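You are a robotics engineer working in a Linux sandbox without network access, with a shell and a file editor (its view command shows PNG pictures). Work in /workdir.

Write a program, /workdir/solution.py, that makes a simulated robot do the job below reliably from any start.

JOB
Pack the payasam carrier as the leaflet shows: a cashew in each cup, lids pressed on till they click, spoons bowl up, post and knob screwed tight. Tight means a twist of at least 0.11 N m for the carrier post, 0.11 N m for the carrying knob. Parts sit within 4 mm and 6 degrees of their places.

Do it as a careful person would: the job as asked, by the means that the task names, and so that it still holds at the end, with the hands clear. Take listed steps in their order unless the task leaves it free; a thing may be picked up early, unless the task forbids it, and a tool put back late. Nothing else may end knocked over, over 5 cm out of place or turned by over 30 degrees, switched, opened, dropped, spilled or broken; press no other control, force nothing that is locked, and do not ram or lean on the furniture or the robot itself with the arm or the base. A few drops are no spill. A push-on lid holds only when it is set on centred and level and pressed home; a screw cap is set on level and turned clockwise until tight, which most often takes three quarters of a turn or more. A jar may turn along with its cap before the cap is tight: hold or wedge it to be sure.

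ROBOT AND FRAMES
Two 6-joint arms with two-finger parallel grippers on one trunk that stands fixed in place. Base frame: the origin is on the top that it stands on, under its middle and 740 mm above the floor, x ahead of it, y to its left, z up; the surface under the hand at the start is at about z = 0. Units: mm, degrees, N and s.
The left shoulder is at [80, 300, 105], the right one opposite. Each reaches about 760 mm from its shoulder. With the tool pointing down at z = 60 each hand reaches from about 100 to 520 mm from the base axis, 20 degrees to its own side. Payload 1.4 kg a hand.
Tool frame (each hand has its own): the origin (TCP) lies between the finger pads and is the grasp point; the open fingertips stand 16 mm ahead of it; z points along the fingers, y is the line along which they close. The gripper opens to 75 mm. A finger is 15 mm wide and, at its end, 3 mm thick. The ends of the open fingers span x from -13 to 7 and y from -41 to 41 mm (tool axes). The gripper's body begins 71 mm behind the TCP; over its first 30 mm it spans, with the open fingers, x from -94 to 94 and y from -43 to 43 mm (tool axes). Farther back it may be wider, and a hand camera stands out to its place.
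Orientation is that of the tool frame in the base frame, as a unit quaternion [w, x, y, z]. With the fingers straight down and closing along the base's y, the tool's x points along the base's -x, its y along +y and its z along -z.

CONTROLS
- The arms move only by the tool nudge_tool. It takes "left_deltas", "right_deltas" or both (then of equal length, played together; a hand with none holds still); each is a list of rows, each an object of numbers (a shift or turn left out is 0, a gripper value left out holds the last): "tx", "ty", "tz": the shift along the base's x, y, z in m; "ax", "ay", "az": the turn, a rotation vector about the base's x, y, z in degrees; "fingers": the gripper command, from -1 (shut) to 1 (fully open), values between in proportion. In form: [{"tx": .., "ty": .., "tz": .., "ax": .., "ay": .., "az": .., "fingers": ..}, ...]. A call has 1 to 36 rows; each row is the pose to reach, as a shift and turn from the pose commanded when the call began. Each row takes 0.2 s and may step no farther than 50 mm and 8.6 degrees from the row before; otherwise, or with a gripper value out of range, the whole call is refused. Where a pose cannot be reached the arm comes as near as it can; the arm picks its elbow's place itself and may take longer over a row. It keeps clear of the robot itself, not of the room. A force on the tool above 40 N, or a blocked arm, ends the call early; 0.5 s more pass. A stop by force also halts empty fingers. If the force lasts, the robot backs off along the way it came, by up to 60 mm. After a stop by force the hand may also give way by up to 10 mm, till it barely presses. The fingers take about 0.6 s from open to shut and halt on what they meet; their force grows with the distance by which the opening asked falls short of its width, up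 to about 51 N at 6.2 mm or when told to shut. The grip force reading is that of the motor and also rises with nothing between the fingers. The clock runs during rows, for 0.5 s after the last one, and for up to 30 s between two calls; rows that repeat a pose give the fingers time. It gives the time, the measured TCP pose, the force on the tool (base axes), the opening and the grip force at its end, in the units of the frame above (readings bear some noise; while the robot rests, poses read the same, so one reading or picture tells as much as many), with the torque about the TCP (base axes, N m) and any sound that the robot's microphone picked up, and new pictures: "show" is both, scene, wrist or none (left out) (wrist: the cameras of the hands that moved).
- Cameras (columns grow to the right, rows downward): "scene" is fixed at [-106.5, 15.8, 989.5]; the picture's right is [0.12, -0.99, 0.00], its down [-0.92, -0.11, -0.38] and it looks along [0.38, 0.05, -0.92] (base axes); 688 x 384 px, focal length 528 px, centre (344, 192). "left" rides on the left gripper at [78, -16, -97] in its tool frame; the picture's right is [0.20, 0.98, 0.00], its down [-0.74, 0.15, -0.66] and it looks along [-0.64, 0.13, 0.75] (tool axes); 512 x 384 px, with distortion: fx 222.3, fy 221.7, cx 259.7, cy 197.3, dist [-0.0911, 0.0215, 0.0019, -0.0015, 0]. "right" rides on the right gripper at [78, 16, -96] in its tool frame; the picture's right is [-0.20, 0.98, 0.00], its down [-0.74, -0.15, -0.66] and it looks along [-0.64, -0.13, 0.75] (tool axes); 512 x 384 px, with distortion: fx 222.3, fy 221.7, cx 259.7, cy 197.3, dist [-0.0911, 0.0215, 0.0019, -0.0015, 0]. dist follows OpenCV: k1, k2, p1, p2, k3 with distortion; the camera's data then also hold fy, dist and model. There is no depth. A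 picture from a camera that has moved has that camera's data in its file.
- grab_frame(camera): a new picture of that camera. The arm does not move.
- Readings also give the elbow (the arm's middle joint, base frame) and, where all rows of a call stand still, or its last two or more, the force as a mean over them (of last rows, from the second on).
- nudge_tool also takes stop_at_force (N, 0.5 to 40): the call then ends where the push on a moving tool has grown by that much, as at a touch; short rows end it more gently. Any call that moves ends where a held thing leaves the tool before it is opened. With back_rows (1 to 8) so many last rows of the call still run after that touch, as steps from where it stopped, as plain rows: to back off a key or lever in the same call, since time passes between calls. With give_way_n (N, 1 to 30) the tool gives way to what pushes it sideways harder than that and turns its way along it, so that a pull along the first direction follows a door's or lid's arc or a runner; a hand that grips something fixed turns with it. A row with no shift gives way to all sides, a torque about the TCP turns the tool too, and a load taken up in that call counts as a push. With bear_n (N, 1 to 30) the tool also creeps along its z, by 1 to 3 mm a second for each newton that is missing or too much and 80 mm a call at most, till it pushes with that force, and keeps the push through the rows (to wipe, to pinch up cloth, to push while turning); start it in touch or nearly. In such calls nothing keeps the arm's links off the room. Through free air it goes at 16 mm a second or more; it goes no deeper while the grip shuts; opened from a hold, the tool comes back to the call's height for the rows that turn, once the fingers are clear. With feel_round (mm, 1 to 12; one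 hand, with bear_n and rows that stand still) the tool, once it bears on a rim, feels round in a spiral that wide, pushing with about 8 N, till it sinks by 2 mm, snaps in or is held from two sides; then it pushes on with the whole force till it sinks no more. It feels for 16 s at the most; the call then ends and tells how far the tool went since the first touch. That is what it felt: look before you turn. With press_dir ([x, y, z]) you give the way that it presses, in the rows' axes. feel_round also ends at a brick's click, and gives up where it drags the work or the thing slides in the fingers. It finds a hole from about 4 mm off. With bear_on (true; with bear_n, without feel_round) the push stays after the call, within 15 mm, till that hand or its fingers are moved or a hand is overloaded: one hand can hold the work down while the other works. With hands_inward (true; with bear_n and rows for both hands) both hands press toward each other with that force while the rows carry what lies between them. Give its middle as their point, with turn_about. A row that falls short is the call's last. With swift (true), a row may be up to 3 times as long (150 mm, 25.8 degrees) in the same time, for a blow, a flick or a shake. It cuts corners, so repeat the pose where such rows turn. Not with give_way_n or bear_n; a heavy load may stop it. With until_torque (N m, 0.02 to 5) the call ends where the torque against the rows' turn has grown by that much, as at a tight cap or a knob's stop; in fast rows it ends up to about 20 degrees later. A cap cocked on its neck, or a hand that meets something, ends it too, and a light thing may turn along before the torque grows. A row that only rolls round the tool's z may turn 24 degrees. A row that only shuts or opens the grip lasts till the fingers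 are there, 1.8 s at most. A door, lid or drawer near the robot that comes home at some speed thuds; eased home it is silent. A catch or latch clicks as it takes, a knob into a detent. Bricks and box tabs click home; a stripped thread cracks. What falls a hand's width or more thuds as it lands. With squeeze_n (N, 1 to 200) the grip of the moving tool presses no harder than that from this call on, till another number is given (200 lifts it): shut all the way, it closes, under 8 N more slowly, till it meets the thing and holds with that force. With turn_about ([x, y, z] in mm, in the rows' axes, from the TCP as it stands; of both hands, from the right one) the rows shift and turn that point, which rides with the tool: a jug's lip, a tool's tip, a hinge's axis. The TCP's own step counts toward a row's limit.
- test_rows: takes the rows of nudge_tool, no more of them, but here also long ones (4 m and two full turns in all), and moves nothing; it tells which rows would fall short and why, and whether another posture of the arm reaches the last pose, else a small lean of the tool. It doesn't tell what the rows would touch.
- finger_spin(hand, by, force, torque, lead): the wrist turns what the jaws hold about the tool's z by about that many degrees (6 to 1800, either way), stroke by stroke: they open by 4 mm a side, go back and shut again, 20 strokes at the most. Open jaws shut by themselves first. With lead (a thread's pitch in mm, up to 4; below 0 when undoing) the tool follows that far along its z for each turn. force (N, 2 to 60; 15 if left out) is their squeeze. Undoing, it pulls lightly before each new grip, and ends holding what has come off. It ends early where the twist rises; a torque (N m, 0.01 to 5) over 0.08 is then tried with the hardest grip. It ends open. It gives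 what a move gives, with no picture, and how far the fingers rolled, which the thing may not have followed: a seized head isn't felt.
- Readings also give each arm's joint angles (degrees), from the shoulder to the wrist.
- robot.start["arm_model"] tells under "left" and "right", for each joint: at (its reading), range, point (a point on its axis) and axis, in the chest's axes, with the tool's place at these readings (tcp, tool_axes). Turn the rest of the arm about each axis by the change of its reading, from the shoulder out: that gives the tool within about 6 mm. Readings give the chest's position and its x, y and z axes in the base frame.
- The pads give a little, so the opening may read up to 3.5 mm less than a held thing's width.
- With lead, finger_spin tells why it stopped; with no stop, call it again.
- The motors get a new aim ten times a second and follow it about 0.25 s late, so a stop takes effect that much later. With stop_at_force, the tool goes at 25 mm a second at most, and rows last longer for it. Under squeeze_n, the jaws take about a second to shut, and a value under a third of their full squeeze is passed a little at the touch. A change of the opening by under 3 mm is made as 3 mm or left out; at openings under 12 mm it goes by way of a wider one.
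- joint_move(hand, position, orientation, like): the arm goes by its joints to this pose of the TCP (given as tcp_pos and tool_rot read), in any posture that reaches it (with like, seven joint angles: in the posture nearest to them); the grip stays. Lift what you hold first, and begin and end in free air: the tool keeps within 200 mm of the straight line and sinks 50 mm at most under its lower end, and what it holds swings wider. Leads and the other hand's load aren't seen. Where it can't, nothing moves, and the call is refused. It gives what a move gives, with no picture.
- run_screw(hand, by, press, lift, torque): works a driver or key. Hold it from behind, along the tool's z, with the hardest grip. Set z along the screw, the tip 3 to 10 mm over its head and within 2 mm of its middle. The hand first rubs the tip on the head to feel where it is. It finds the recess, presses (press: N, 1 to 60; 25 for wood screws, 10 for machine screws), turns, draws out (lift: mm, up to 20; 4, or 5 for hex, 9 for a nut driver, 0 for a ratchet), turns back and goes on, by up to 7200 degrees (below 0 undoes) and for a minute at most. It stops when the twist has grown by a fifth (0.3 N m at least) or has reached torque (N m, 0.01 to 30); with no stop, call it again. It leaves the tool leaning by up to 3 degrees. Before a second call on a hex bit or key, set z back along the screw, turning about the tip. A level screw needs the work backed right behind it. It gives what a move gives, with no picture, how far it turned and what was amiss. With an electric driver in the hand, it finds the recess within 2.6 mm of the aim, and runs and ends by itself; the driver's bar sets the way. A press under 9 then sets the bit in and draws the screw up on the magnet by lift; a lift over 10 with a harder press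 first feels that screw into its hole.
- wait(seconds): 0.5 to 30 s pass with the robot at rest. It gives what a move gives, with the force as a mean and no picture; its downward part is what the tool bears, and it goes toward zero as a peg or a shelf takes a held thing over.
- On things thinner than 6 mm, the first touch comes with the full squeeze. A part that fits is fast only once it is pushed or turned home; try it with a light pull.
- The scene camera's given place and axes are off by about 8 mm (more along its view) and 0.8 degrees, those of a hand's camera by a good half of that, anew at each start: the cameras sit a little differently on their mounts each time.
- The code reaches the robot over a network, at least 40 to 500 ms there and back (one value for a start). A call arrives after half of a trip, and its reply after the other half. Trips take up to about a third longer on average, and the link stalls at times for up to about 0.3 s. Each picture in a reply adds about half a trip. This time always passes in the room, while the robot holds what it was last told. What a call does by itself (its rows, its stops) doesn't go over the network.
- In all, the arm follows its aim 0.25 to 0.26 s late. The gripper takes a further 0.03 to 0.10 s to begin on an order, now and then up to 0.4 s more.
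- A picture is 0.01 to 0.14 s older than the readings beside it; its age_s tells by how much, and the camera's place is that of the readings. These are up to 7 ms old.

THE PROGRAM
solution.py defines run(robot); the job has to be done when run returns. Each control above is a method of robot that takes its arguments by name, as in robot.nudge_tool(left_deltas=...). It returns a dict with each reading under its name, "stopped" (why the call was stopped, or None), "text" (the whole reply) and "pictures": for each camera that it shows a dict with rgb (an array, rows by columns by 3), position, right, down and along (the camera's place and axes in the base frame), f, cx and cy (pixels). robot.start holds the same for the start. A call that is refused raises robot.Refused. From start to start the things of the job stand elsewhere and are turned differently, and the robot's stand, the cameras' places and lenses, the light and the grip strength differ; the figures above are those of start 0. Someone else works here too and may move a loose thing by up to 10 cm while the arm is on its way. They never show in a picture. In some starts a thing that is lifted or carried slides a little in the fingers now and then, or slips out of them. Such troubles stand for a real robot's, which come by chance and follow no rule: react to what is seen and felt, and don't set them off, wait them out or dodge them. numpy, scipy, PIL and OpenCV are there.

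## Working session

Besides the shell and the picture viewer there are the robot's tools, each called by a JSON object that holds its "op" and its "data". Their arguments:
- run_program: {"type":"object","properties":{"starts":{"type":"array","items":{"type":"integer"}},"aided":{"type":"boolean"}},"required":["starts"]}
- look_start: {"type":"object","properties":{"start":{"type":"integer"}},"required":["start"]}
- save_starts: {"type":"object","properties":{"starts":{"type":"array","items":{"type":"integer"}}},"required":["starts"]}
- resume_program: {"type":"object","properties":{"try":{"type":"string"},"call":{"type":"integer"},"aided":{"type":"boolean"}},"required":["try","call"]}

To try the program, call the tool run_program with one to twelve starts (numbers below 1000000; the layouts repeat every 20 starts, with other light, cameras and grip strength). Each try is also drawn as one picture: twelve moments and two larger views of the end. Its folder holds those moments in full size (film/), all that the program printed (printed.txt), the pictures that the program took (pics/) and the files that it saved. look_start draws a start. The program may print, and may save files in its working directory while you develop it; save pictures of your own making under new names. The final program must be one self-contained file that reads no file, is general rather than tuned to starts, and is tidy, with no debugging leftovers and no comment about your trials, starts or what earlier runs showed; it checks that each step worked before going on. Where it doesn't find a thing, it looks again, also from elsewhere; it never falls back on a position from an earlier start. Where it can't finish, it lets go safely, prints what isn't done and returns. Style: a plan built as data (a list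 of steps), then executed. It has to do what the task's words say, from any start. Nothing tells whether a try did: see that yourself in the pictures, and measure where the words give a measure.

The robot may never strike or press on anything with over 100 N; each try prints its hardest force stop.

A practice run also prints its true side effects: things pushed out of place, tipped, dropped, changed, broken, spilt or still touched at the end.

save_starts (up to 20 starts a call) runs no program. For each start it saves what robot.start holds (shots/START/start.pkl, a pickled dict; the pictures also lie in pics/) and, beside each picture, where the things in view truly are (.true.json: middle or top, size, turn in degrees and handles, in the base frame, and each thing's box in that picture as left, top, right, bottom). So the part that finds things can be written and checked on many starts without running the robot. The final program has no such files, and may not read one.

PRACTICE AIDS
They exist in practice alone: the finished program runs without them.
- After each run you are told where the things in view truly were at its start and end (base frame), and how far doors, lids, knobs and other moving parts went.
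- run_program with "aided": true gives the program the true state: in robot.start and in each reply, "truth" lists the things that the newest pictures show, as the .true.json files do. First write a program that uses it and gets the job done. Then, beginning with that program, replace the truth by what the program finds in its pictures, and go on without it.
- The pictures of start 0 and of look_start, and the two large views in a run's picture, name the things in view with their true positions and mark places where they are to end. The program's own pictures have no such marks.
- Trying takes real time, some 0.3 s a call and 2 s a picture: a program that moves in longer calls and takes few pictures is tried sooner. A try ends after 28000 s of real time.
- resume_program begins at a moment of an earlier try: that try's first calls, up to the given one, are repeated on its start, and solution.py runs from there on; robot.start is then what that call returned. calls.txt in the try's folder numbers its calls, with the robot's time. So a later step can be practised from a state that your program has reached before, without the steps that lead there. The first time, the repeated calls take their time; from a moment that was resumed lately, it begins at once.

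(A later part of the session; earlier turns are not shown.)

```bash
cd /workdir && cat src/a_geo.py
```

```text
"""Pack the payasam carrier as its leaflet shows.

Every part is found and followed in the hand cameras by fitting its outline.
One Kalman filter holds the parts' poses together with the arms' own errors,
so a hand is always steered relative to what its camera has just seen.
Lengths are in mm, angles in degrees; a twist is a shift and a rotation vector.
"""
from dataclasses import dataclass

import cv2
import numpy as np
from numpy.linalg import inv, norm, solve
from scipy.spatial.distance import cdist
from scipy.spatial.transform import Rotation

RAD = np.pi / 180
UP = np.array([0., 0., 1.])


class Trouble(Exception):
    """A step did not work out."""


class Misfit(Trouble):
    """A part that was set on would not fasten, and has to be set on anew."""


# ---------------------------------------------------------------- geometry

def turn(vector):
    return Rotation.from_rotvec(np.asarray(vector, float) * RAD).as_matrix()


def spin(degrees):
    return turn(np.multiply.outer(degrees, UP))


def angles(matrix):
    return Rotation.from_matrix(matrix).as_rotvec() / RAD


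def frame(place=(0, 0, 0), axes=np.eye(3)):
    place = np.asarray(place, float)
    pose = np.zeros(np.broadcast_shapes(place.shape[:-1], axes.shape[:-2]) + (4, 4))
    pose[..., :3, :3], pose[..., :3, 3], pose[..., 3, 3] = axes, place, 1
    return pose


def apply(pose, points):
    points = np.asarray(points, float)
    if pose.ndim == 2:
        return points @ pose[:3, :3].T + pose[:3, 3]
    return points @ pose[:, :3, :3].transpose(0, 2, 1) + pose[:, None, :3, 3]


def raised(pose, height):
    return frame(np.multiply.outer(height, UP)) @ pose


def twisted(pose, twist, about=None):
    about = pose[:3, 3] if about is None else about
    return frame(about + twist[:3], turn(twist[3:])) @ frame(-about) @ pose


def between(start, end):
    """The twist, about the start's origin, that leads from one pose to another."""
    rotation = end[..., :3, :3] @ start[..., :3, :3].swapaxes(-1, -2)
    return np.concatenate([end[..., :3, 3] - start[..., :3, 3], angles(rotation)], -1)


def lever(offset):
    """Restates a twist about a point that lies this far away."""
    matrix = np.eye(6)
    matrix[:3, 3:] = np.cross(np.eye(3), offset).T * RAD
    return matrix


def spread(*sigma):
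    return np.diag(np.square(np.array(sigma, float)))


def unit(vectors):
    return vectors / (norm(vectors, axis=-1, keepdims=True) + 1e-12)


def bearing(vector):
    return np.arctan2(vector[..., 1], vector[..., 0]) / RAD


def wrapped(degrees, period=360):
    return (degrees + period / 2) % period - period / 2


def pointing(yaw, tilt):
    """Tool axes: fingers down, leant forward by tilt, then turned by yaw."""
    return spin(yaw) @ turn(np.multiply.outer(tilt, [0, -1, 0])) @ np.diag([-1., 1, -1])


def righting(axis, most=180):
    """The least rotation that brings this axis upright, or as much of it as is allowed."""
    return turn(unit(np.cross(axis, UP)) * min(np.arccos(np.clip(axis[2], -1, 1)) / RAD, most))


def lean(pose):
    return np.arccos(np.clip(pose[2, 2], -1, 1)) / RAD


# ------------------------------------------------------------------ shapes

class Lathe:
    """A round solid, given by (radius, height) from its foot round to its top."""

    def __init__(self, profile, at=(0, 0), smooth=()):
        self.profile, self.at = np.array(profile, float), np.array([*at, 0.])
        self.corners = [i for i, (r, _) in enumerate(profile) if r > 0 and i not in smooth]
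        self.runs = np.diff(self.profile, axis=0)
        self.normals = unit(self.runs[:, ::-1] * [1, -1])
        self.bands = np.c_[np.tile(at, (len(self.runs), 1)), self.profile[:-1], self.runs]

    def outline(self, eye, step):
        """Points of its corners and silhouette, their tangents and outward normals."""
        eye, found = eye - self.at, []
        for i in self.corners:
            r, z = self.profile[i]
            a = np.linspace(0, 2 * np.pi, max(10, int(2 * np.pi * r / step)), endpoint=False)
            out = np.c_[np.cos(a), np.sin(a), 0 * a]
            nr, nz = unit(self.normals[max(i - 1, 0):i + 1].sum(0))
            found.append((r * out + z * UP, np.cross(UP, out), nr * out + nz * UP))
        for start, run, (nr, nz) in zip(self.profile, self.runs, self.normals):
            graze = (nr * start[0] + nz * (start[1] - eye[2])) / (nr * norm(eye[:2]) + 1e-9)
            count = int(norm(run) / step + 0.3)
            if nr < 0.3 or abs(graze) >= 1 or not count:
                continue
            r, z = (start + np.outer((np.arange(count) + 0.5) / count, run)).T[..., None]
            for a in bearing(eye) * RAD + np.arccos(graze) * np.array([-1, 1]):
                out = np.tile([np.cos(a), np.sin(a), 0], (count, 1))
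                found.append((r * out + z * UP, unit(run[0] * out + run[1] * UP), nr * out + nz * UP))
        points, tangents, normals = map(np.vstack, zip(*found))
        return points + self.at, tangents, normals


class Wire:
    """A line through (x, y, z, radius) knots: a bent rod, or the rounded edge of a blade round this inner point."""
    bands = np.zeros((0, 6))

    def __init__(self, knots, inner=None):
        self.knots, self.inner = np.array(knots, float), inner
        self.run = np.r_[0, np.cumsum(norm(np.diff(self.knots[:, :3], axis=0), axis=1))]

    def outline(self, eye, step):
        count = max(3, int(self.run[-1] / step))
        along = (np.arange(count) + 0.5) / count * self.run[-1]
        ends = [np.stack([np.interp(along + d, self.run, c) for c in self.knots.T], 1) for d in (-0.3, 0.3)]
        side = unit(np.cross(ends[1][:, :3] - ends[0][:, :3], eye - ends[0][:, :3]))
        signs = (-1, 1) if self.inner is None else [np.sign((side * (ends[0][:, :3] - self.inner)).sum(1))[:, None]]
        a, b = (np.vstack([end[:, :3] + s * side * end[:, 3:] for s in signs]) for end in ends)
        return (a + b) / 2, unit(b - a), unit(eye - a)


class Beads(Wire):
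    """A plump solid, made of overlapping balls (x, y, z, radius)."""

    def outline(self, eye, step):
        centres, radii = self.knots[:, :3], self.knots[:, 3]
        ray = unit(centres.mean(0) - eye)
        side = unit(np.cross(ray, (0.1, 0, 1)))
        around = np.transpose(arc(0, 360, int(8 * radii.max() / step) + 8))[:-1] @ [side, np.cross(ray, side)]
        points = (centres[:, None] + radii[:, None, None] * around).reshape(-1, 3)
        free = (norm(np.cross(points[:, None] - centres, ray), axis=2) > radii - 0.01).all(1)
        normals = np.tile(around, (len(radii), 1))[free]
        return points[free], np.cross(ray, normals), normals


class Shape:
    def __init__(self, *pieces):
        self.pieces = pieces
        self.bands = np.vstack([piece.bands for piece in pieces])
        self.cloud = self.outline(np.array([300., 200, 100]), 5)[0]
        low, high = self.cloud.min(0), self.cloud.max(0)
        self.radius, self.height = norm(self.cloud[:, :2], axis=1).max(), high[2]
        self.middle = np.array([0, 0, (low[2] + high[2]) / 2])
        self.size = norm(self.cloud - self.middle, axis=1).max()

    def outline(self, eye, step):
        return [np.vstack(x) for x in zip(*(piece.outline(eye, step) for piece in self.pieces))]

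    def hides(self, points, eye):
        """Which points lie behind one of its conical bands, seen from the eye."""
        cx, cy, r0, z0, dr, dz = self.bands.T
        dz = np.where(dz == 0, 1e-3, dz)
        (x, y, z), (u, v, w) = points.T[..., None], (eye - points).T[..., None]
        x, y, r, s = x - cx, y - cy, r0 + dr / dz * (z - z0), dr / dz * w
        a, b, c = u * u + v * v - s * s, x * u + y * v - r * s, x * x + y * y - r * r
        with np.errstate(all='ignore'):
            t = (np.multiply.outer([-1, 1], np.sqrt(b * b - a * c)) - b) / a
            part = (z + t * w - z0) / dz
        return ((t > 0) & (t < 1) & (part >= 0) & (part <= 1)).any((0, 2))


def arc(start, end, count):
    a = np.linspace(start, end, count) * RAD
    return np.cos(a), np.sin(a)


def patch(radius, low, high):
    """A spiral of points on which a thing's colour is sampled."""
    return np.c_[np.transpose(arc(0, 1510, 12)) * np.linspace(0.6, 1, 12)[:, None] * radius,
                 np.linspace(low, high, 12)]


# Colours as (log red/green, log green/blue, log brightness): the mean and its spread.
STEEL = (0, 0.02, 0), (0.13, 0.14, 1.2)
MIRROR = (0, 0.04, 0), (0.22, 0.18, 1.0)
PAYASAM = (0.4, 0.85, 0), (0.13, 0.3, 1.0)
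NUT = (0.14, 0.46, 0.6), (0.1, 0.15, 0.6)
ORANGE = (0.56, 0.8, 0.5), (0.17, 0.33, 0.8)
CREAM = (0.02, 0.03, 0.55), (0.12, 0.14, 0.6)
BLACK = (0.03, 0.03, -1.2), (0.17, 0.17, 0.7)

DECK = 6.2
RINGS = [(x, y) for x in (40.15, -40.15) for y in (40.15, -40.15)]
TUBES = [(78, 0), (0, 78), (-78, 0), (0, -78)]
RING_TOP, TUBE_TOP, STUD_TOP = 18.7, 43.4, 17.2
TUBE_PLAY, BOWL = 2.5, 87.6
TRAY_FLOOR, TRAY_RIM = 4.0, 12.0


@dataclass(eq=False)
class Kind:
    """A kind of thing: how it looks and how it is gripped."""
    name: str
    shape: Shape
    count: int = 1
    patch: np.ndarray = None
    tint: tuple = STEEL
    yaws: tuple = (0,)      # the turns at which it is looked for
    clear: float = 0.3      # the support above which a fit of its outline is believed
    tips: float = 1.3       # how high above its foot the fingertips take it
    width: float = 0
    give: float = 6         # how much less than its width the shut fingers may read
    squeeze: float = 25
    sides: tuple = ()       # the hand's yaws that suit it; any, if it is round


CARRIER = Kind(
    'carrier',
    Shape(Lathe([(95.8, 0), (95.8, DECK), (0, DECK)], smooth=[0]),
          Lathe([(3.6, DECK), (3.6, STUD_TOP), (0, STUD_TOP)]),
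          *(Lathe([(24, DECK + 0.1), (24.7, RING_TOP), (22.8, DECK + 0.1)], at) for at in RINGS),
          *(Lathe([(7.3, DECK + 0.1), (7.3, TUBE_TOP), (6.8, TUBE_TOP), (6.8, DECK)], at, [2, 3]) for at in TUBES)),
    patch=patch(90, 6, 6), yaws=range(0, 90, 15))
POST = Kind(
    'post', Shape(Lathe([(8.75, 0), (8.75, 60.6), (3.7, 60.6), (3.7, 90.5), (2.9, 92), (0, 92)], smooth=[3])),
    patch=patch(3, 10, 55), tint=MIRROR, clear=0.22, tips=32, width=17.5, squeeze=50)
CUP = Kind(
    'cup', Shape(Lathe([(21.4, 0), (25.8, 52.9), (26.1, 54.6), (24, 54.6), (24.5, 39.6), (0, 39.6)], smooth=[1])),
    count=4, patch=patch(10, 48, 48), tint=PAYASAM, tips=34, width=51)
CASHEW = Kind(
    'cashew',
    Shape(Beads([(8.4 * c, 8.4 * s - 4, 4.5, 4.55 - 1.6 * c ** 6) for c, s in zip(*arc(12, 168, 13))])),
    count=4, patch=np.c_[np.transpose(arc(25, 155, 6)) * 8.4 - (0, 4), [5.5] * 6], tint=NUT,
    yaws=range(0, 360, 30), clear=0.24, width=23, give=16, squeeze=6)
LID = Kind(
    'lid', Shape(Lathe([(28.7, 0), (28.7, 11.8), (0, 11.8)])),
    count=4, patch=patch(22, 12, 12), tint=ORANGE, tips=1.8, width=58, squeeze=15)
PLATE = Kind(
    'plate', Shape(Lathe([(47.3, 0), (47.3, 4), (10, 1.6), (10, 11.6), (4.3, 11.6), (4.3, 0)], smooth=[0, 5])),
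    patch=patch(40, 2, 2), tips=3.2, width=20, squeeze=40)
WASHER = Kind(
    'washer', Shape(Lathe([(11, 0), (11, 7.8), (4, 7.8), (4, 0)], smooth=[3])),
    patch=patch(8.5, 7, 7), tint=CREAM, width=22, give=7, squeeze=7)
KNOB = Kind(
    'knob', Shape(Lathe([(12.3, 0), (9.7, 18.9), (16.4, 25.7), (16.4, 36.8), (0, 40)], smooth=[1])),
    patch=patch(9, 15, 36), tint=BLACK, clear=0.24, tips=22, width=35, squeeze=30)
SPOON = Kind(
    'spoon',
    Shape(Wire([(-1.5, 9 * c, BOWL + 15.4 * s, 1) for c, s in zip(*arc(-74, 254, 28))], (-1.5, 0, BOWL)),
          *(Wire([(0, s * y, z, 1) for y, z in ((1.4, 71), (2.4, 45), (2.9, 25), (2.9, 8), (2.6, 1))], (0, 0, 25))
            for s in (-1, 1)),
          *(Wire([(0, -y, 1, 1), (0, y, 1, 1)], (0, 0, 25)) for y in (2, 2.5, 3))),
    count=4, patch=patch(2, 78, 96), tint=MIRROR, clear=0.22, tips=77, width=20, squeeze=20, sides=(0,))
STAND = Kind('stand', Shape(Lathe([(7.1, 0), (7.1, 35), (6, 35), (6, 0)], smooth=[2, 3])))

# The right hand as seen by its camera; the left one is its mirror image.
CAMERA_MOUNT = frame((78.2, 16.1, -97.2), Rotation.from_matrix(
    [[-0.2033, -0.7383, -0.6431], [0.9791, -0.1533, -0.1336], [0, -0.6568, 0.7541]]).as_matrix())
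FINGER_EDGES = (
    [(-65.9, 3.3, -55), (-5.8, -0.3, 12.6), (6.2, 0.3, 13.8), (6.2, 2.8, 13.8),
     (6.75, 7.5, -13.9), (6.5, 25.2, -55.7), (6.5, 25.2, -60)],
    [(-56.5, -2.4, -45), (-5.8, 0.3, 12.6), (6.2, -0.3, 13.8), (6.2, -2.8, 13.8),
     (7.2, -6.8, -14.1), (6.5, -22.85, -50.7), (5.1, -24.25, -66)])
FULL_OPENING = 75.0
TIP = np.array([2., 0, 15])
```

```bash
cd /workdir && cat src/b_see.py
```

```text
# -------------------------------------------------------------- estimation

class Belief:
    """The joint covariance of everything that is estimated; each node keeps its own mean."""

    def __init__(self):
        self.cov, self.nodes = np.zeros((0, 0)), []

    def enrol(self, node, cov):
        node.slot = slice(len(self.cov), len(self.cov) + len(cov))
        self.cov = np.pad(self.cov, (0, len(cov)))
        self.nodes.append(node)
        self.loosen(node, cov)

    def loosen(self, node, cov):
        self.cov[node.slot, node.slot] += cov

    def reset(self, node, cov):
        self.cov[node.slot] = self.cov[:, node.slot] = 0
        self.loosen(node, cov)

    def update(self, rows, weight, pull):
        """Takes in evidence, in information form, on these combinations of the state."""
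        cross = self.cov @ rows.T
        gain = cross @ inv(np.eye(len(rows)) + weight @ rows @ cross)
        self.cov -= gain @ weight @ cross.T
        self.cov = (self.cov + self.cov.T) / 2
        change = gain @ pull
        for node in self.nodes:
            node.correct(change[node.slot])


class Body:
    """A rigid thing that rests in the room or rides on a parent (the carrier or a hand)."""

    def __init__(self, belief, kind, local, cov, parent=None):
        self.belief, self.kind, self.local, self.parent = belief, kind, local, parent
        self.misses = 0
        belief.enrol(self, cov)

    def base(self):
        return self.parent.pose() if self.parent else np.eye(4)

    def pose(self):
        return self.base() @ self.local

    def place(self):
        return self.pose()[:3, 3]

    def middle(self):
        return apply(self.pose(), self.kind.shape.middle)

    def correct(self, twist):
        self.local = twisted(self.local, twist)

    def sway(self, point):
        """How its own twist, given in the parent's axes, moves it about a point of the room."""
        return lever(point - self.place()) @ np.kron(np.eye(2), self.base()[:3, :3])

    def motion(self, point):
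        rows = self.parent.motion(point) if self.parent else np.zeros((6, len(self.belief.cov)))
        rows[:, self.slot] += self.sway(point)
        return rows

    def attach(self, parent, pose, cov):
        self.parent, self.misses = parent, 0
        self.local = inv(self.base()) @ pose
        self.belief.reset(self, cov)


class Shot:
    """One picture of a hand camera, prepared for fitting outlines."""

    def __init__(self, picture, camera):
        self.lens = picture['f'], picture['fy'], picture['cx'], picture['cy'], picture['dist']
        self.camera = camera
        rgb = picture['rgb'].astype(np.float32) + 8
        self.image = cv2.GaussianBlur(20 * np.sqrt(rgb), (0, 0), 0.6)
        gx, gy = (cv2.Sobel(self.image, -1, *order) / 8 for order in ((1, 0), (0, 1)))
        xx, xy, yy = (gx * gx).sum(2), (gx * gy).sum(2), (gy * gy).sum(2)
        c, s = (v[:, None, None].astype(np.float32) for v in arc(0, 157.5, 8))
        slope = np.sqrt(np.maximum(xx * c * c + 2 * xy * c * s + yy * s * s, 0))
        slope = np.minimum(slope / 18, 1)
        self.ridges = {0: slope - np.roll(slope, 4, 0)}
        red, green, blue = np.log(cv2.GaussianBlur(rgb, (0, 0), 0.8)).transpose(2, 0, 1)
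        bright = np.maximum(red, green)
        self.tint = np.dstack([red - green, green - blue, bright - np.median(bright[:280])])
        self.arm, self.fits, self.unexplained = None, {}, None
        self.free = np.pad(np.ones(np.subtract(red.shape, 8), np.uint8), 4)

    def shows(self, body):
        fit = self.fits.get(body)
        return bool(fit and fit.support > body.kind.clear and fit.share > 0.2)

    def ridge(self, blur):
        """For eight directions, how clearly an edge runs across each pixel."""
        if blur not in self.ridges:
            self.ridges[blur] = np.array([cv2.GaussianBlur(m, (0, 0), blur) for m in self.ridges[0]])
        return self.ridges[blur]

    def project(self, points):
        fx, fy, cx, cy, (k1, k2, p1, p2, _) = self.lens
        local = (points - self.camera[:3, 3]) @ self.camera[:3, :3]
        x, y = (local[..., i] / np.maximum(local[..., 2], 1) for i in (0, 1))
        r2 = np.minimum(x * x + y * y, 4)
        scale = 1 + k1 * r2 + k2 * r2 * r2
        return np.stack([fx * (x * scale + 2 * p1 * x * y + p2 * (r2 + 2 * x * x)) + cx,
                         fy * (y * scale + 2 * p2 * x * y + p1 * (r2 + 2 * y * y)) + cy], -1)

    def index(self, pixels):
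        rows, columns = self.free.shape
        return (np.clip(pixels[..., 1] + 0.5, 0, rows - 1).astype(int),
                np.clip(pixels[..., 0] + 0.5, 0, columns - 1).astype(int))

    def blot(self, mask, points, margin):
        """Clears the mask where the convex hull of these points shows."""
        hull = cv2.convexHull(np.clip(self.project(points), -2000, 2000).astype(np.int32))
        cv2.fillPoly(mask, [hull], 0)
        cv2.polylines(mask, [hull], True, 0, 2 * margin + 1)

    def across(self, points, tangents):
        """The pixels of outline points, the picture's normals there, and their direction bins."""
        pixels = self.project(points)
        normals = unit(self.project(points + 0.1 * tangents) - pixels)[:, ::-1] * [-1, 1]
        return pixels, normals, np.round(bearing(normals) / 22.5).astype(int) % 8

    def flow(self, points, about):
        """How the points' pixels move under a twist."""
        moves = np.concatenate([np.tile(np.eye(3), (len(points), 1, 1)),
                                np.cross(np.eye(3), (points - about)[:, None]) * RAD], 1)
        pixels = self.project(points)[:, None]
        return (self.project(points[:, None] + 0.05 * moves) - pixels).transpose(0, 2, 1) / 0.05

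    def edges(self, pixels, normals, reach=5):
        """Offsets along the normals, and the strength of the edge that peaks at each."""
        offsets = np.arange(-reach - 1, reach + 1.1, 0.5)
        line = pixels[:, None] + offsets[:, None] * normals[:, None]
        beside = normals[:, None, ::-1] * [-1, 1]
        strip = sum(cv2.remap(self.image, (line + k * beside).astype(np.float32), None, cv2.INTER_CUBIC,
                              borderMode=cv2.BORDER_REPLICATE) for k in (-1, 0, 1)) / 3
        slope = norm(strip[:, 2:] - strip[:, :-2], axis=2)
        a, b, c = slope[:, :-2], slope[:, 1:-1], slope[:, 2:]
        shift = np.clip(0.25 * (a - c) / np.minimum(a - 2 * b + c, -1e-6), -0.5, 0.5)
        return offsets[2:-2] + shift, np.where((b > a) & (b >= c) & (b > 4), b, 0)

    def align(self, pixels, bins, flow, cov, seed):
        """The twist within this covariance that lays an outline best on the picture's edges."""
        values, vectors = np.linalg.eigh(cov)
        root = vectors * np.sqrt(np.maximum(values, 1e-9))
        pick = slice(None, None, len(pixels) // 150 + 1)
        pixels, bins, flow = pixels[pick], bins[pick], flow[pick] @ root
        doubt = np.sqrt(np.square(flow).sum((1, 2)).mean())
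        if doubt < 0.8:
            return np.zeros(6)
        random = np.random.default_rng(seed)
        tries = random.normal(size=(int(np.clip(500 * doubt, 600, 5000)), 6)) * 1.4
        for blur in (3, 2, 2, 2, 1, 1, 1) if doubt > 6 else (2, 1, 1, 1) if doubt > 3 else (1, 1):
            moved = pixels + (tries @ flow.reshape(-1, 6).T).reshape(len(tries), -1, 2)
            score = self.ridge(blur)[(bins, *self.index(moved))].mean(1) - 0.002 * np.square(tries).sum(1)
            best = tries[np.argsort(-score)[:20]]
            scatter = random.normal(size=(400, 20)) @ (best - best.mean(0)) / 4.5
            tries = np.vstack([best, best[random.integers(10, size=400)] + 0.7 * scatter])
        return root @ best[0]


@dataclass
class Match:
    """An outline fitted to a picture: the twist found, what it tells, and how well it fits."""
    twist: np.ndarray
    weight: np.ndarray
    pull: np.ndarray
    support: float
    share: float
    length: int

    def soften(self, cov):
        """Allows for an error of the model, which no number of edge points averages out."""
        gain = inv(np.eye(6) + self.weight @ cov)
        self.weight, self.pull = gain @ self.weight, gain @ self.pull
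        return self


def guesses(doubt):
    """Twists to start a search from, several if a thing may have turned far, and the doubt round each."""
    axis = 3 + doubt.diagonal()[3:].argmax()
    sigma = np.sqrt(doubt[axis, axis])
    if sigma < 20:
        return np.zeros((1, 6)), doubt
    way, count = doubt[axis] / sigma, int(sigma / 8)
    return np.outer(np.arange(-count, count + 1) * 20 / sigma, way), doubt - np.outer(way, way) * (1 - 64 / sigma ** 2)


def outline(shot, shape, pose, screens=(), pitch=2.5):
    """The outline of a shape that a shot can show, and what share of the whole that is."""
    eye = shot.camera[:3, 3]
    near = apply(inv(pose), eye)
    points, tangents, normals = shape.outline(near, pitch * norm(near - shape.middle) / shot.lens[0])
    keep = ~shape.hides(points + 0.3 * normals, near)
    whole = keep.sum()
    points, tangents, normals = apply(pose, points), tangents @ pose[:3, :3].T, normals @ pose[:3, :3].T
    keep &= shot.free[shot.index(shot.project(points))] > 0
    for screen, where in screens:
        into = inv(where)
        keep[keep] = ~screen.hides(apply(into, points[keep] + 0.4 * normals[keep]), apply(into, eye))
    return points[keep], tangents[keep], keep.sum() / max(whole, 1)


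def match(shot, shape, pose, cov, screens=(), seed=0):
    """Fits a shape, whose twist about its middle has this covariance; None if it is out of sight."""
    about, twist = apply(pose, shape.middle), np.zeros(6)
    for coarse in (True, False):
        points, tangents, share = outline(shot, shape, twisted(pose, twist, about), screens)
        if len(points) < 12:
            return None
        pixels, normals, bins = shot.across(points, tangents)
        flow = shot.flow(points, about + twist[:3])
        if coarse:
            twist = shot.align(pixels, bins, flow, cov, seed)
    start, rows, each = twist, np.einsum('ki,kij->kj', normals, flow), np.arange(len(points))
    offsets, strength = shot.edges(pixels, normals)
    for scale in (1.5, 1.2, 1.0, 0.9, 0.9):
        gaps = offsets - (rows @ (twist - start))[:, None]
        best = (np.sqrt(strength) * np.exp(-0.5 * (gaps / scale) ** 2)).argmax(1)
        gap, clear = gaps[each, best], np.minimum(strength[each, best] / 15, 1)
        trust = clear / (1 + (gap / (0.55 * scale)) ** 2) ** 1.5 / 0.5 ** 2
        weight, pull = rows.T @ (rows * trust[:, None]), rows.T @ (trust * (gap + rows @ twist))
        twist = cov @ solve(np.eye(6) + weight @ cov, pull)
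    found = shot.index(pixels + flow @ (twist - start))
    support = np.mean(np.maximum(shot.ridge(0)[(bins, *found)], 0) * (abs(gap) < 1))
    return Match(twist, weight, pull, support, share, len(points)).soften(spread(0.15, 0.15, 0.25, 0.2, 0.2, 0.2))
```

```bash
cd /workdir && cat src/c_arm.py
```

```text
# -------------------------------------------------------------------- arms

JOINTS = [0, 1, 3, 4, 5, 6]
FRICTION_LAG = np.array([0.22, 0.5, 0.45, 0.28, 0.35, 0.35])
STICKING_LAG = np.array([0.5, 1.0, 0.9, 0.7, 0.8, 0.8])
WOBBLE = np.array([0.07, 0.08, 0.08, 0.15, 0.15, 0.15])
HAND_BONES = [(-46, -45, -85), (-46, 45, -85), (70, 0, -97), (-20, 0, -85), (0, 0, 0)]


class Chain:
    """An arm's nominal kinematics, for many postures at once."""

    def __init__(self, model, chest):
        self.zero = np.array(model['at'])[JOINTS]
        self.low, self.high = np.array(model['range'])[JOINTS].T + [[0, 0, 20, 0, 0, 0], [0] * 6]
        self.axes = unit(np.array(model['axis'])[JOINTS])
        self.points = np.array(model['point'])[JOINTS] + chest
        self.tool = frame(np.array(model['tcp']) + chest,
                          Rotation.from_matrix(np.transpose(model['tool_axes'])).as_matrix())

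    def links(self, joints):
        """The tool's pose, and each joint's axis with a point on it."""
        pose, axes, points = frame(np.zeros(joints.shape[:-1] + (3,))), [], []
        for j, (axis, point) in enumerate(zip(self.axes, self.points)):
            axes.append(pose[..., :3, :3] @ axis)
            points.append(pose[..., :3, :3] @ point + pose[..., :3, 3])
            a, skew = (joints[..., j, None, None] - self.zero[j]) * RAD, np.cross(np.eye(3), axis)
            rotation = np.eye(3) + np.sin(a) * skew + (1 - np.cos(a)) * (skew @ skew)
            pose = pose @ frame(point - rotation @ point, rotation)
        return pose @ self.tool, np.stack(axes, -2), np.stack(points, -2)

    def forward(self, joints):
        """The tool's pose, and its twist for one degree of each joint."""
        pose, axes, points = self.links(joints)
        moves = np.concatenate([np.cross(axes, pose[..., None, :3, 3] - points) * RAD, axes], -1)
        return pose, moves.swapaxes(-1, -2)

    def bones(self, joints):
        """For each of some postures, points along the forearm, the wrist and the hand."""
        pose, _, points = self.links(joints)
        ends = np.concatenate([points[:, 2:], apply(pose, HAND_BONES)], 1)
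        return np.concatenate(np.linspace(ends[:, :-1], ends[:, 1:], 6), 1)

    def inverse(self, goals):
        """Elbow-up postures for these tool poses, and whether each one gets there."""
        heading = bearing(goals[:, :3, 3] - self.points[0])
        joints = np.tile([0, 15, 90, 65, 90, 0.], (len(goals), 1))
        joints[:, 0] = heading * self.axes[0, 2]
        joints[:, 5] = wrapped(bearing(goals[:, :3, 1]) - 90 - heading) * np.sign(self.axes[5, 2])
        scale = np.array([1, 1, 1, 3.5, 3.5, 3.5])
        for _ in range(20):
            pose, moves = self.forward(joints)
            error, moves = between(pose, goals) * scale, moves * scale[:, None]
            if abs(error).max() < 0.02:
                break
            back = moves.transpose(0, 2, 1)
            joints = joints + np.clip(solve(back @ moves + 0.01 * np.eye(6), back @ error[..., None])[..., 0], -15, 15)
        return joints, norm(error, axis=1) < 1


class Arm:
    """One arm: its readings, an estimate of how they err, and moves that allow for friction.

    A joint truly stands off its reading by a fixed offset, a sag under gravity,
    the play in its gears and a wobble that changes as it moves.
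    """

    def __init__(self, robot, name, belief):
        self.robot, self.name, self.belief = robot, name, belief
        self.side = 1 if name == 'left' else -1
        self.chain = Chain(robot.start['arm_model'][name], np.array(robot.start['chest position']))
        self.errors = np.array([[0] * 6, [0, 1, 0.3, 1, 0, 0], [0.14, 0.04, 0.04, 0.04, 0.06, 0.08], [0] * 6])
        self.shift, self.slack, self.lag = np.zeros(3), np.zeros(6), np.zeros(6)
        self.joints, self.held = np.array(robot.start[name + '_joint angles'])[JOINTS], None
        self.clicked, self.hindered, self.team = False, False, [self]
        belief.enrol(self, spread(0.8, 0.8, 0.8, 3.5, 3.5, 4, 0, 0.5, 0.4, 0.6, 0.6, 0, *[0.07] * 6, *WOBBLE, 12, 12, 12))
        self.read(robot.start)
        belief.update(self.motion(self.place())[:3], np.eye(3) / 25, (self.reading[:3, 3] - self.place()) / 25)
        mirror = np.diag([1., -self.side, 1, 1])
        self.camera = Body(belief, None, mirror @ CAMERA_MOUNT @ np.diag([-self.side, 1, 1, 1]),
                           spread(3.5, 2.5, 4.5, 0.3, 0.3, 0.3), self)

    def read(self, reply):
        w, x, y, z = reply[self.name + '_tool_rot']
        self.reading = frame(reply[self.name + '_tcp_pos'], Rotation.from_quat([x, y, z, w]).as_matrix())
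        joints = np.array(reply[self.name + '_joint angles'])[JOINTS]
        pose, moves = self.chain.forward(joints)
        joints = joints + solve(moves.T @ moves + spread(*[2] * 6), moves.T @ between(pose, self.reading))
        moved, self.joints = joints - self.joints, joints
        self.width, self.force = reply[self.name + '_grip_width'], np.array(reply[self.name + '_ft_force'])
        self.torque = np.array(reply[self.name + '_ft_torque'])
        self.clicked = self.clicked or any(sound in str(reply.get('heard')) for sound in ('snap', 'click'))
        self.slack = np.clip(self.slack + moved / 0.15, -1, 1)
        self.lag = self.lag - moved
        kept = np.exp(-abs(moved) / 6 - norm(moved) / 30)
        wobble = np.arange(18, 24) + self.slot.start
        self.errors[3] *= kept
        self.belief.cov[wobble] *= kept[:, None]
        self.belief.cov[:, wobble] *= kept
        self.belief.cov[wobble, wobble] += (1 - kept ** 2) * WOBBLE ** 2
        self.known = None

    def correct(self, change):
        self.errors, self.shift = self.errors + change[:24].reshape(4, 6), self.shift + change[24:]
        self.known = None

    def factors(self, joints):
        """What the offset, sag, play and wobble of each joint are multiplied by."""
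        pose, moves = self.chain.forward(joints)
        sink = 120 * np.cross(moves[..., 3:, :], pose[..., :3, 2:3], axis=-2)[..., 2, :] - moves[..., 2, :] / RAD
        return np.stack(np.broadcast_arrays(1, sink / 300, -self.slack, 1), -2)

    def truly(self, joints):
        pose, moves = self.chain.forward(joints + (self.factors(joints) * self.errors).sum(-2))
        return frame(self.shift) @ pose, moves

    def pose(self):
        self.known = self.known or self.truly(self.joints)
        return self.known[0]

    def place(self):
        return self.pose()[:3, 3]

    def motion(self, point):
        moves = lever(point - self.place()) @ self.known[1]
        rows = np.zeros((6, len(self.belief.cov)))
        rows[:, self.slot] = np.hstack([moves * f for f in self.factors(self.joints)] + [np.eye(6, 3)])
        return rows

    def heading(self, point):
        return bearing(point - self.chain.points[0])

    def postures(self, goals):
        """Joint readings at which the tool truly has these poses, and their distance from the limits."""
        joints, solved = self.chain.inverse(frame(-self.shift) @ goals.reshape(-1, 4, 4))
        joints = joints - (self.factors(joints) * self.errors).sum(-2)
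        margin = np.minimum(joints - self.chain.low, self.chain.high - joints).min(1)
        return joints, np.where(solved, margin, -99)

    def reaching(self, goals, roughly=False):
        """Postures for these poses, the tool leant outward or inward as far as it takes to get there."""
        goals = goals.reshape(-1, 4, 4)
        axes = spin(self.heading(goals[:, :3, 3])) @ [0, -1, 0]
        tilts = np.r_[0:50:2.5, -2.5:-35:-2.5]
        leant = np.array([frame(goals[:, :3, 3], turn(axes * t) @ goals[:, :3, :3]) for t in tilts])
        joints, margin = self.postures(leant)
        fits = margin.reshape(len(tilts), -1) > 1.5
        if not (roughly or fits.any(0).all()):
            raise Trouble(f'a place is out of the {self.name} arm\'s reach')
        joints = joints.reshape(len(tilts), -1, 6)[fits.argmax(0), np.arange(len(goals))]
        return np.clip(joints, self.chain.low + 1.5, self.chain.high - 1.5)

    def finger_edges(self):
        return [(np.array(edge) + [0, s * self.width / 2, 0]) * [1, -self.side, 1]
                for s, edge in zip((1, -1), FINGER_EDGES)]

    def drive(self, path, pace=30, opening=None, pressing=False, **options):
        """Runs through postures, this many mm a row, and returns the last reply."""
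        postures, lag, commands = [self.joints], self.lag, []
        for goal in np.reshape(path, (-1, 6)):
            gap = between(*self.chain.forward(np.array([postures[-1], goal]))[0])
            count = int(max(norm(gap[:3]) / pace, norm(gap[3:]) / 5.5)) + 1
            way = np.sign(goal - postures[-1]) * (abs(goal - postures[-1]) > 0.06)
            ahead = np.clip(way * lag, FRICTION_LAG, STICKING_LAG if count == 1 else FRICTION_LAG)
            lag = np.where(way, way * ahead, np.clip(lag, -STICKING_LAG, STICKING_LAG))
            postures += list(np.linspace(postures[-1], goal, count + 1)[1:])
            commands += [posture + lag for posture in postures[-count:]]
        reply = self.command(commands, opening, **options)
        if reply['stopped'] and not options:
            raise Trouble(f'the {self.name} arm was stopped: {reply["stopped"]}')
        if not pressing:
            self.lag = np.clip(self.lag, -STICKING_LAG, STICKING_LAG)
        return reply

    def command(self, commands, opening=None, **options):
        """Sends joint aims as rows, counted from the aim that stands."""
        fingers = {} if opening is None else {'fingers': float(np.clip(2 * opening / FULL_OPENING - 1, -1, 1))}
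        aims = [self.joints + self.lag]
        for aim in commands:
            gap = between(*self.chain.forward(np.array([aims[-1], aim]))[0])
            aims += list(np.linspace(aims[-1], aim, int(max(norm(gap[:3]) / 45, norm(gap[3:]) / 8)) + 2)[1:])
        for first in range(0, len(aims) - 1, 36):
            batch = np.array(aims[first:first + 37])
            poses = self.chain.forward(batch)[0]
            twists = between(poses[0], poses[1:]) * [0.001, 0.001, 0.001, 1, 1, 1]
            rows = [dict(zip(('tx', 'ty', 'tz', 'ax', 'ay', 'az'), map(float, t)), **fingers) for t in twists]
            reply = self.robot.nudge_tool(**{self.name + '_deltas': rows}, **options)
            self.lag = batch[-1] - self.joints
            for arm in self.team:
                arm.read(reply)
            self.hindered = 'other arm' in reply['text']
            if reply['stopped'] or 'bear_n' in options:
                self.lag = np.zeros(6)
            if reply['stopped']:
                break
        return reply

    def grip(self, opening, **options):
        return self.command([self.joints + self.lag], opening, **options)

    def rise(self, height):
        """Goes straight up, however far below the tool its aim has been pressing."""
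        start = self.pose()
        for _ in range(6):
            left = start[2, 3] + height - self.place()[2]
            if left < 4:
                break
            self.drive(self.reaching(raised(start, height - np.linspace(left, 0, int(left / 12) + 2)[1:]), True), 10)

    def settle(self, goal, tolerance, point=(0, 0, 0), pace=12):
        """Homes in on a nearby pose until a point of the tool is this close to its place."""
        balked = 0
        for attempt in range(8):
            error = between(self.pose(), goal)
            error[:3] = apply(goal, point) - apply(self.pose(), point)
            aside = norm(error[:2])
            level = abs(error[2]) < max(1.2, tolerance) and norm(error[3:]) < max(1.1, tolerance)
            if level and aside < tolerance + 0.08 * attempt:
                break
            if level and aside < 3:
                moves = lever(apply(self.pose(), point) - self.place()) @ self.known[1]
                joints = self.joints.copy()
                joints[[0, 3]] += solve(moves[:2, [0, 3]], error[:2])
                joints = joints if joints[3] < self.chain.high[3] - 1 else self.reaching(goal)
            else:
                joints = self.reaching(goal)
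            before = apply(self.pose(), point)
            self.drive(joints, pace)
            gain = (apply(self.pose(), point) - before) @ unit(error[:3])
            balked = balked + 1 if norm(error[:3]) > 3.5 and gain < 0.25 * norm(error[:3]) else 0
            if balked == 2:
                raise Trouble(f'something is in the {self.name} hand\'s way')
```

```bash
cd /workdir && cat src/d_room.py
```

```text
# -------------------------------------------------------------------- room

WORK_AREA = ((90, 530), (-640, 640))
LEAFLET_WIDTH = 480


def resting(aside, height=0.1, yaw=0.0):
    """The doubt about a thing that stands level."""
    return spread(aside, aside, height, 0.1, 0.1, yaw)


def columns(shape):
    """Upright cylinders (x, y, top, radius) that together hold a shape."""
    found = []
    for piece in shape.pieces:
        if isinstance(piece, Lathe):
            found += [(*piece.at[:2], z, r) for r, z in piece.profile
                      if r > 0 and ((piece.profile >= (r, z)).all(1)).sum() == 1]
        else:
            found += [(x, y, z + r, 8) for x, y, z, r in piece.knots[::3]]
    return np.array(found)


def hand_cloud(arm, opening):
    """Points on the fingers, the gripper's body and the camera, in the tool frame."""
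    half = opening / 2 + 25
    points = [(x, y, -68) for x in np.linspace(-94, 25, 11) for y in np.linspace(-half, half, int(half / 5) + 2)]
    points += [(x, y, -82) for x in (60, 78, 95) for y in (-6, 9, 23, 38)]
    for z in (14, 8, 2, -5, -14, -24, -35, -45, -55):
        back, thick = -6 - 0.88 * (14 - z), np.interp(z, (-55, -14, 14), (25, 7.5, 3))
        points += [(x, s * (opening / 2 + y), z) for x in np.linspace(back, 6.5, int(2.6 - back / 9))
                   for y in (0, thick) for s in (-1, 1)]
    return np.array(points) * [1, -arm.side, 1]


class Room:
    """What is known of the table: the things on it, and how to see them and keep clear of them."""

    def __init__(self, robot):
        self.robot, self.belief, self.bodies = robot, Belief(), []
        self.arms = [Arm(robot, name, self.belief) for name in ('left', 'right')]
        for arm in self.arms:
            arm.team = self.arms
        self.carrier, self.trays, self.leaflet = None, [], None

    def add(self, kind, local, cov, parent=None):
        self.bodies.append(Body(self.belief, kind, local, cov, parent))
        return self.bodies[-1]

    def all(self, kind):
        return [body for body in self.bodies if body.kind is kind]

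    def aboard(self, body):
        """Whether this is the carrier or something that rides on it."""
        return isinstance(body, Body) and (body is self.carrier or self.aboard(body.parent))

    def sees_carrier(self, shot):
        """Whether a shot shows the carrier, with all that rides on it, where it is thought to be."""
        fits = [fit for body, fit in shot.fits.items() if fit and self.aboard(body)]
        return sum(fit.support * fit.length for fit in fits) > 0.27 * max(sum(fit.length for fit in fits), 150)

    def other(self, arm):
        return self.arms[arm is self.arms[0]]

    def snap(self, arm):
        return Shot(self.robot.grab_frame(camera=arm.name)['pictures'][arm.name], arm.camera.pose())

    def see_fingers(self, arm):
        """Learns from the fingers' outline how the camera sits on the hand."""
        shot = self.snap(arm)
        shape = Shape(*(Wire(np.c_[edge, np.zeros(len(edge))], inner=(0, 0, 0)) for edge in arm.finger_edges()))
        about = apply(arm.pose(), shape.middle)
        rows = arm.motion(about) - arm.camera.motion(about)
        fit = match(shot, shape, arm.pose(), rows @ self.belief.cov @ rows.T)
        if fit.support > 0.4:
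            self.belief.update(rows, fit.weight, fit.pull)
        return fit.support > 0.4

    def look(self, arm, doubts=None):
        """Takes a picture and follows every known thing in it, the most telling one first.

        doubts gives, for things that may have shifted, how far to look round them.
        """
        shot, doubts = self.snap(arm), doubts or {}
        shot.arm, shot.fits = arm, {}
        shot.free[278:] = 0
        for edge in arm.finger_edges():
            shot.blot(shot.free, apply(arm.pose(), edge), 3)
        eye, other = shot.camera[:3, 3], self.other(arm)
        cloud, beside = hand_cloud(other, other.width), apply(inv(other.pose()), eye)[1]
        for part in (cloud[:, 2] < -60, (cloud[:, 2] > -60) & (cloud[:, 1] * beside > 0)):
            points = apply(other.pose(), cloud[part])
            if apply(inv(shot.camera), points)[:, 2].min() > 40:
                shot.blot(shot.free, points, 1)
        for body in sorted(self.bodies, key=lambda b: norm(b.middle() - eye) / b.kind.shape.size):
            if norm(body.middle() - eye) < 290 + 2 * body.kind.shape.size:
                self.follow(shot, body, doubts.get(body))
        shot.camera = arm.camera.pose()
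        return shot

    def screens(self, shot, body):
        """The shapes and poses of the other things that may hide this one."""
        eye, middle, found = shot.camera[:3, 3], body.middle(), []
        for other in self.bodies:
            if other is not body and len(other.kind.shape.bands):
                offset, ray = other.middle() - eye, middle - eye
                nearest = ray * np.clip(offset @ ray / (ray @ ray), 0, 1)
                if norm(offset - nearest) < other.kind.shape.size + body.kind.shape.size:
                    found.append((other.kind.shape, other.pose()))
        return found

    def sight(self, shot, body):
        """How the state moves a thing, about its middle, relative to the shot's camera."""
        shot.camera = shot.arm.camera.pose()
        return body.motion(body.middle()) - shot.arm.camera.motion(body.middle())

    def follow(self, shot, body, doubt=None):
        """Fits a thing's outline in the newest shot and takes the result in if it is clear."""
        rows, sway, kind = self.sight(shot, body), body.sway(body.middle()), body.kind
        cov, screens = rows @ self.belief.cov @ rows.T, self.screens(shot, body)
        fit = match(shot, kind.shape, body.pose(), cov, screens)
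        if doubt is not None:
            twists, rest = guesses(doubt)
            cov, least, best = cov + sway @ rest @ sway.T, max(kind.clear, fit.support + 0.08 if fit else 0), None
            for twist in twists:
                wide = match(shot, kind.shape, body.base() @ twisted(body.local, twist), cov, screens)
                if (wide and wide.support > least and wide.share > 0.3 - 0.1 * (kind is CARRIER)
                        and wide.twist @ solve(cov, wide.twist) < 14):
                    fit, least, best = wide, wide.support, twist
            if best is not None:
                body.correct(best)
                self.belief.loosen(body, rest)
                rows = self.sight(shot, body)
        shot.fits[body] = fit
        if fit and fit.support > kind.clear:
            if body.parent is shot.arm:
                depth = np.r_[body.middle() - shot.camera[:3, 3], 0, 0, 0] * 0.7 / kind.shape.size
                fit.soften(np.outer(depth, depth))
            self.belief.update(rows, fit.weight, fit.pull)
            body.misses = 0
        elif fit and fit.share > 0.5 and fit.support < 0.6 * kind.clear:
            body.misses += 1

    def catch_carrier(self, shot):
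        """Finds the carrier anew, in a shot whose camera may still stand far from where it is thought."""
        aboard = [body for body in self.bodies if self.aboard(body)]
        score, pose = self.search(CARRIER, [shot], 1, aboard)[0]
        if score < 0.08:
            return False
        about = apply(pose, CARRIER.shape.middle)
        rows, flow = shot.arm.camera.motion(about), shot.flow(about[None], about)[0] / 5
        cov = rows @ self.belief.cov @ rows.T + resting(60, yaw=7)
        cov = cov - cov @ flow.T @ solve(flow @ cov @ flow.T + np.eye(2), flow @ cov)
        before = bearing(self.carrier.pose()[:3, 0]) if self.carrier else 0
        poses = frame(pose[:3, 3], spin(before + np.arange(-45, 45, 15.)))
        fits = [match(shot, CARRIER.shape, pose, cov, seed=k) for k, pose in enumerate(poses)]
        pose, fit = max(zip(poses, fits), key=lambda pair: pair[1].support if pair[1] else 0)
        if not fit or fit.support < CARRIER.clear * (0.7 if len(aboard) > 2 else 1):
            return False
        self.carrier = self.carrier or self.add(CARRIER, pose, resting(60))
        self.carrier.attach(None, pose, resting(60, yaw=7))
        self.belief.update(self.sight(shot, self.carrier), fit.weight / 4, fit.pull / 4)
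        self.belief.loosen(self.carrier, resting(4, yaw=1))
        self.belief.loosen(shot.arm, spread(*[0.1] * 3, *[0.4] * 3, *[0] * 21))
        self.follow(shot, self.carrier)
        return shot.shows(self.carrier)

    def evidence(self, shot, kind, places, blur):
        """How much a shot speaks for a thing at each of these nearby places and each of its turns."""
        eye, centre = shot.camera[:3, 3], places.mean(0)
        distance, shape = norm(centre - eye), kind.shape
        scores, weights = np.zeros((2, len(kind.yaws), len(places)))
        if distance > 400 + shape.size or not shot.free[shot.index(shot.project(places + shape.middle))].any():
            return scores, weights
        for k, axes in enumerate(spin(np.array(kind.yaws, float))):
            spots = shot.index(shot.project(places[:, None] + kind.patch @ axes.T))
            shown, (mean, scale) = shot.unexplained[spots], kind.tint
            alike = np.exp(-0.5 * np.square((shot.tint[spots] - mean) / scale).sum(2))
            alike = (alike * shown).sum(1) / np.maximum(shown.sum(1), 1)
            weights[k] = shown.mean(1) ** 2 * (250 / distance) ** 2
            likely = alike > 0.1
            if likely.any():
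                near = (eye - centre) @ axes
                points, tangents, normals = shape.outline(near, max(3, shape.size / 10))
                keep = np.flatnonzero(~shape.hides(points + 0.3 * normals, near))
                points, tangents = (v[keep[::len(keep) // 90 + 1]] @ axes.T for v in (points, tangents))
                spots = shot.index(shot.project(places[likely, None] + points))
                shown, bins = shot.unexplained[spots], shot.across(centre + points, tangents)[2]
                edge = (shot.ridge(blur)[(bins, *spots)] * shown).sum(1) / (shown.sum(1) + 3)
                scores[k, likely] = (edge + 0.03) * np.sqrt(alike[likely]) * blur
        return scores, weights

    def search(self, kind, shots, count, ignore=()):
        """The likeliest free places for things of a kind, as (score, pose), best first."""
        step = float(np.clip(round(kind.shape.radius / 10), 2, 6))
        xs, ys = (np.arange(*ends, step) for ends in WORK_AREA)
        grid = np.stack(np.broadcast_arrays(xs[:, None], ys, 0.), -1)
        grid[..., 2] = self.floor(grid)
        total, weight = np.zeros((2, len(kind.yaws), len(xs), len(ys)), np.float32)
        tile, known = int(90 / step), [b for b in self.bodies if b.kind is not STAND and b not in ignore]
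        for shot in shots:
            shot.unexplained = shot.free.copy()
            for body in known:
                shot.blot(shot.unexplained, apply(body.pose(), body.kind.shape.cloud), 1)
            scores, weights = np.zeros((2, *total.shape), np.float32)
            for i in range(0, len(xs), tile):
                for j in range(0, len(ys), tile):
                    part = grid[i:i + tile, j:j + tile]
                    found = self.evidence(shot, kind, part.reshape(-1, 3), 3 if kind is CARRIER else 1)
                    cell = np.s_[:, i:i + tile, j:j + tile]
                    scores[cell], weights[cell] = (f.reshape(-1, *part.shape[:2]) for f in found)
            total += weights * np.array([cv2.dilate(s, np.ones((3, 3))) + s for s in scores]) / 2
            weight += weights
        score, best = total / (weight + 0.4), []
        if kind is SPOON:
            score *= grid[..., 2] == TRAY_FLOOR
        apart = max(kind.shape.radius, kind.shape.height / 4)
        taken = [(body.place(), apart if body.kind is kind else body.kind.shape.radius) for body in known]
        for _ in range(count):
            for place, radius in taken:
                score[:, norm((grid - place)[..., :2], axis=2) < radius + 0.7 * kind.shape.radius] = -1
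            k, i, j = np.unravel_index(score.argmax(), score.shape)
            best.append((score[k, i, j], frame(grid[i, j], spin(float(kind.yaws[k])))))
            taken = [(grid[i, j], apart)]
        return best

    def backing(self, kind, pose, cov, shots):
        """How well a thing's outline fits, over all the shots that would show it at this pose."""
        screens = [(body.kind.shape, body.pose()) for body in self.bodies
                   if len(body.kind.shape.bands) and norm(body.place() - pose[:3, 3]) < 150]
        fits = [match(shot, kind.shape, pose, cov, screens) for shot in shots
                if norm(shot.camera[:3, 3] - pose[:3, 3]) < 420]
        fits = [fit for fit in fits if fit and fit.share > 0.5]
        return sum(fit.support * fit.length ** 2 for fit in fits) / (sum(fit.length ** 2 for fit in fits) + 1)

    def find_trays(self, shots):
        """The trays, as the rectangles round what looks teal from above."""
        xs, ys = (np.arange(low - 40, high + 40, 2.) for low, high in WORK_AREA)
        grid = np.stack(np.broadcast_arrays(xs[:, None], ys, TRAY_RIM - 2), -1)
        teal = weight = 1e-3
        for shot in shots:
            spots = shot.index(shot.project(grid))
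            near = shot.free[spots] * (250 / norm(grid - shot.camera[:3, 3], axis=2)) ** 4
            teal, weight = teal + near * (shot.tint[spots][..., 0] < -0.2), weight + near
        mask = cv2.morphologyEx(np.uint8((teal / weight > 0.5) & (weight > 0.05)), cv2.MORPH_OPEN, np.ones((4, 4)))
        self.trays = []
        for contour in cv2.findContours(mask, cv2.RETR_EXTERNAL, cv2.CHAIN_APPROX_SIMPLE)[0]:
            if cv2.contourArea(contour) > 2500:
                (x, y), size, yaw = cv2.minAreaRect(np.float32(grid[contour[:, 0, 1], contour[:, 0, 0], :2]))
                self.trays.append((frame((x, y, 0), spin(yaw)), np.divide(size, 2)))

    def floor(self, points):
        """The height of what things stand on: a tray or the table."""
        inside = np.zeros(points.shape[:-1], bool)
        for pose, half in self.trays:
            inside |= (abs(apply(inv(pose), points)[..., :2]) < half).all(-1)
        return inside * TRAY_FLOOR

    def rims(self):
        """Upright cylinders (x, y, top, radius) along the trays' rims."""
        found = [np.zeros((0, 4))]
        for pose, half in self.trays:
            corners = (half - 3.5) * [(1, 1), (-1, 1), (-1, -1), (1, -1), (1, 1)]
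            rim = np.vstack([np.linspace(a, b, 45) for a, b in zip(corners, corners[1:])])
            found.append(np.c_[apply(pose, np.c_[rim, [TRAY_RIM] * len(rim)]), [4] * len(rim)])
        return np.vstack(found)

    def obstacles(self, ignore=()):
        """Such cylinders round the rims and all that is not in a hand."""
        found = [self.rims()]
        for body in self.bodies:
            if body not in ignore and not isinstance(body.parent, Arm):
                own = columns(body.kind.shape)
                found.append(np.c_[apply(body.pose(), own[:, :3]), own[:, 3]])
        return np.vstack(found)

    def clearance(self, poses, cloud, ignore=(), wall=True):
        """For each tool pose, how far these points of the hand stay from the things on the table."""
        points = apply(poses.reshape(-1, 4, 4), cloud).astype(np.float32)
        clear = np.minimum(np.where(cloud[:, 2] < -20, points[..., 2] - TRAY_FLOOR, 20), 20)
        if wall and self.leaflet is not None:
            x, y, z = np.moveaxis(points - self.leaflet, -1, 0)
            clear = np.minimum(clear, np.maximum(0.25 * z - x, abs(y) - LEAFLET_WIDTH / 2))
        order = np.argsort(points[..., 2], axis=None)
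        flat, clear = points.reshape(-1, 3)[order], clear.ravel()
        for x, y, top, radius in self.obstacles(ignore):
            count = np.searchsorted(flat[:, 2], top + 20)
            low = flat[:count]
            gaps = np.maximum(np.hypot(low[:, 0] - x, low[:, 1] - y) - radius, low[:, 2] - top)
            clear[order[:count]] = np.minimum(clear[order[:count]], gaps)
        return clear.reshape(len(points), -1).min(1)

    def course(self, arm, goal, opening=None):
        """Postures that lift the hand as far as needed, swing it over and lower it to a pose."""
        cloud = hand_cloud(arm, max(arm.width, opening or 0))
        if arm.held:
            cloud = np.vstack([cloud, apply(arm.held.local, arm.held.kind.shape.cloud)])
        ends = arm.pose(), goal
        for lift in range(0, 200, 15):
            level = max(end[2, 3] for end in ends) + lift
            heights = [np.linspace(0, level - end[2, 3], int((level - end[2, 3]) / 25 + 1.95)) for end in ends]
            rise, fall = (arm.reaching(raised(end, height), roughly=True) for end, height in zip(ends, heights))
            swing = np.linspace(rise[-1], fall[-1], int(abs(rise[-1] - fall[-1]).max() / 1.5) + 2)
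            if self.clearance(arm.truly(swing)[0], cloud, wall=False).min() > 14:
                break
        corner = [rise[-1]] if len(rise) > 1 else []
        return np.array([*rise[1:], *corner, *fall[::-1]])

    def travel(self, arm, goal, opening=None, pace=30):
        arm.drive(self.course(arm, goal, opening), pace, opening)

    def view(self, arm, place, yaw, tilt, doubts=None):
        self.travel(arm, frame(place, pointing(yaw, tilt)), None if arm.held else FULL_OPENING, pace=40)
        return self.look(arm, doubts)
```

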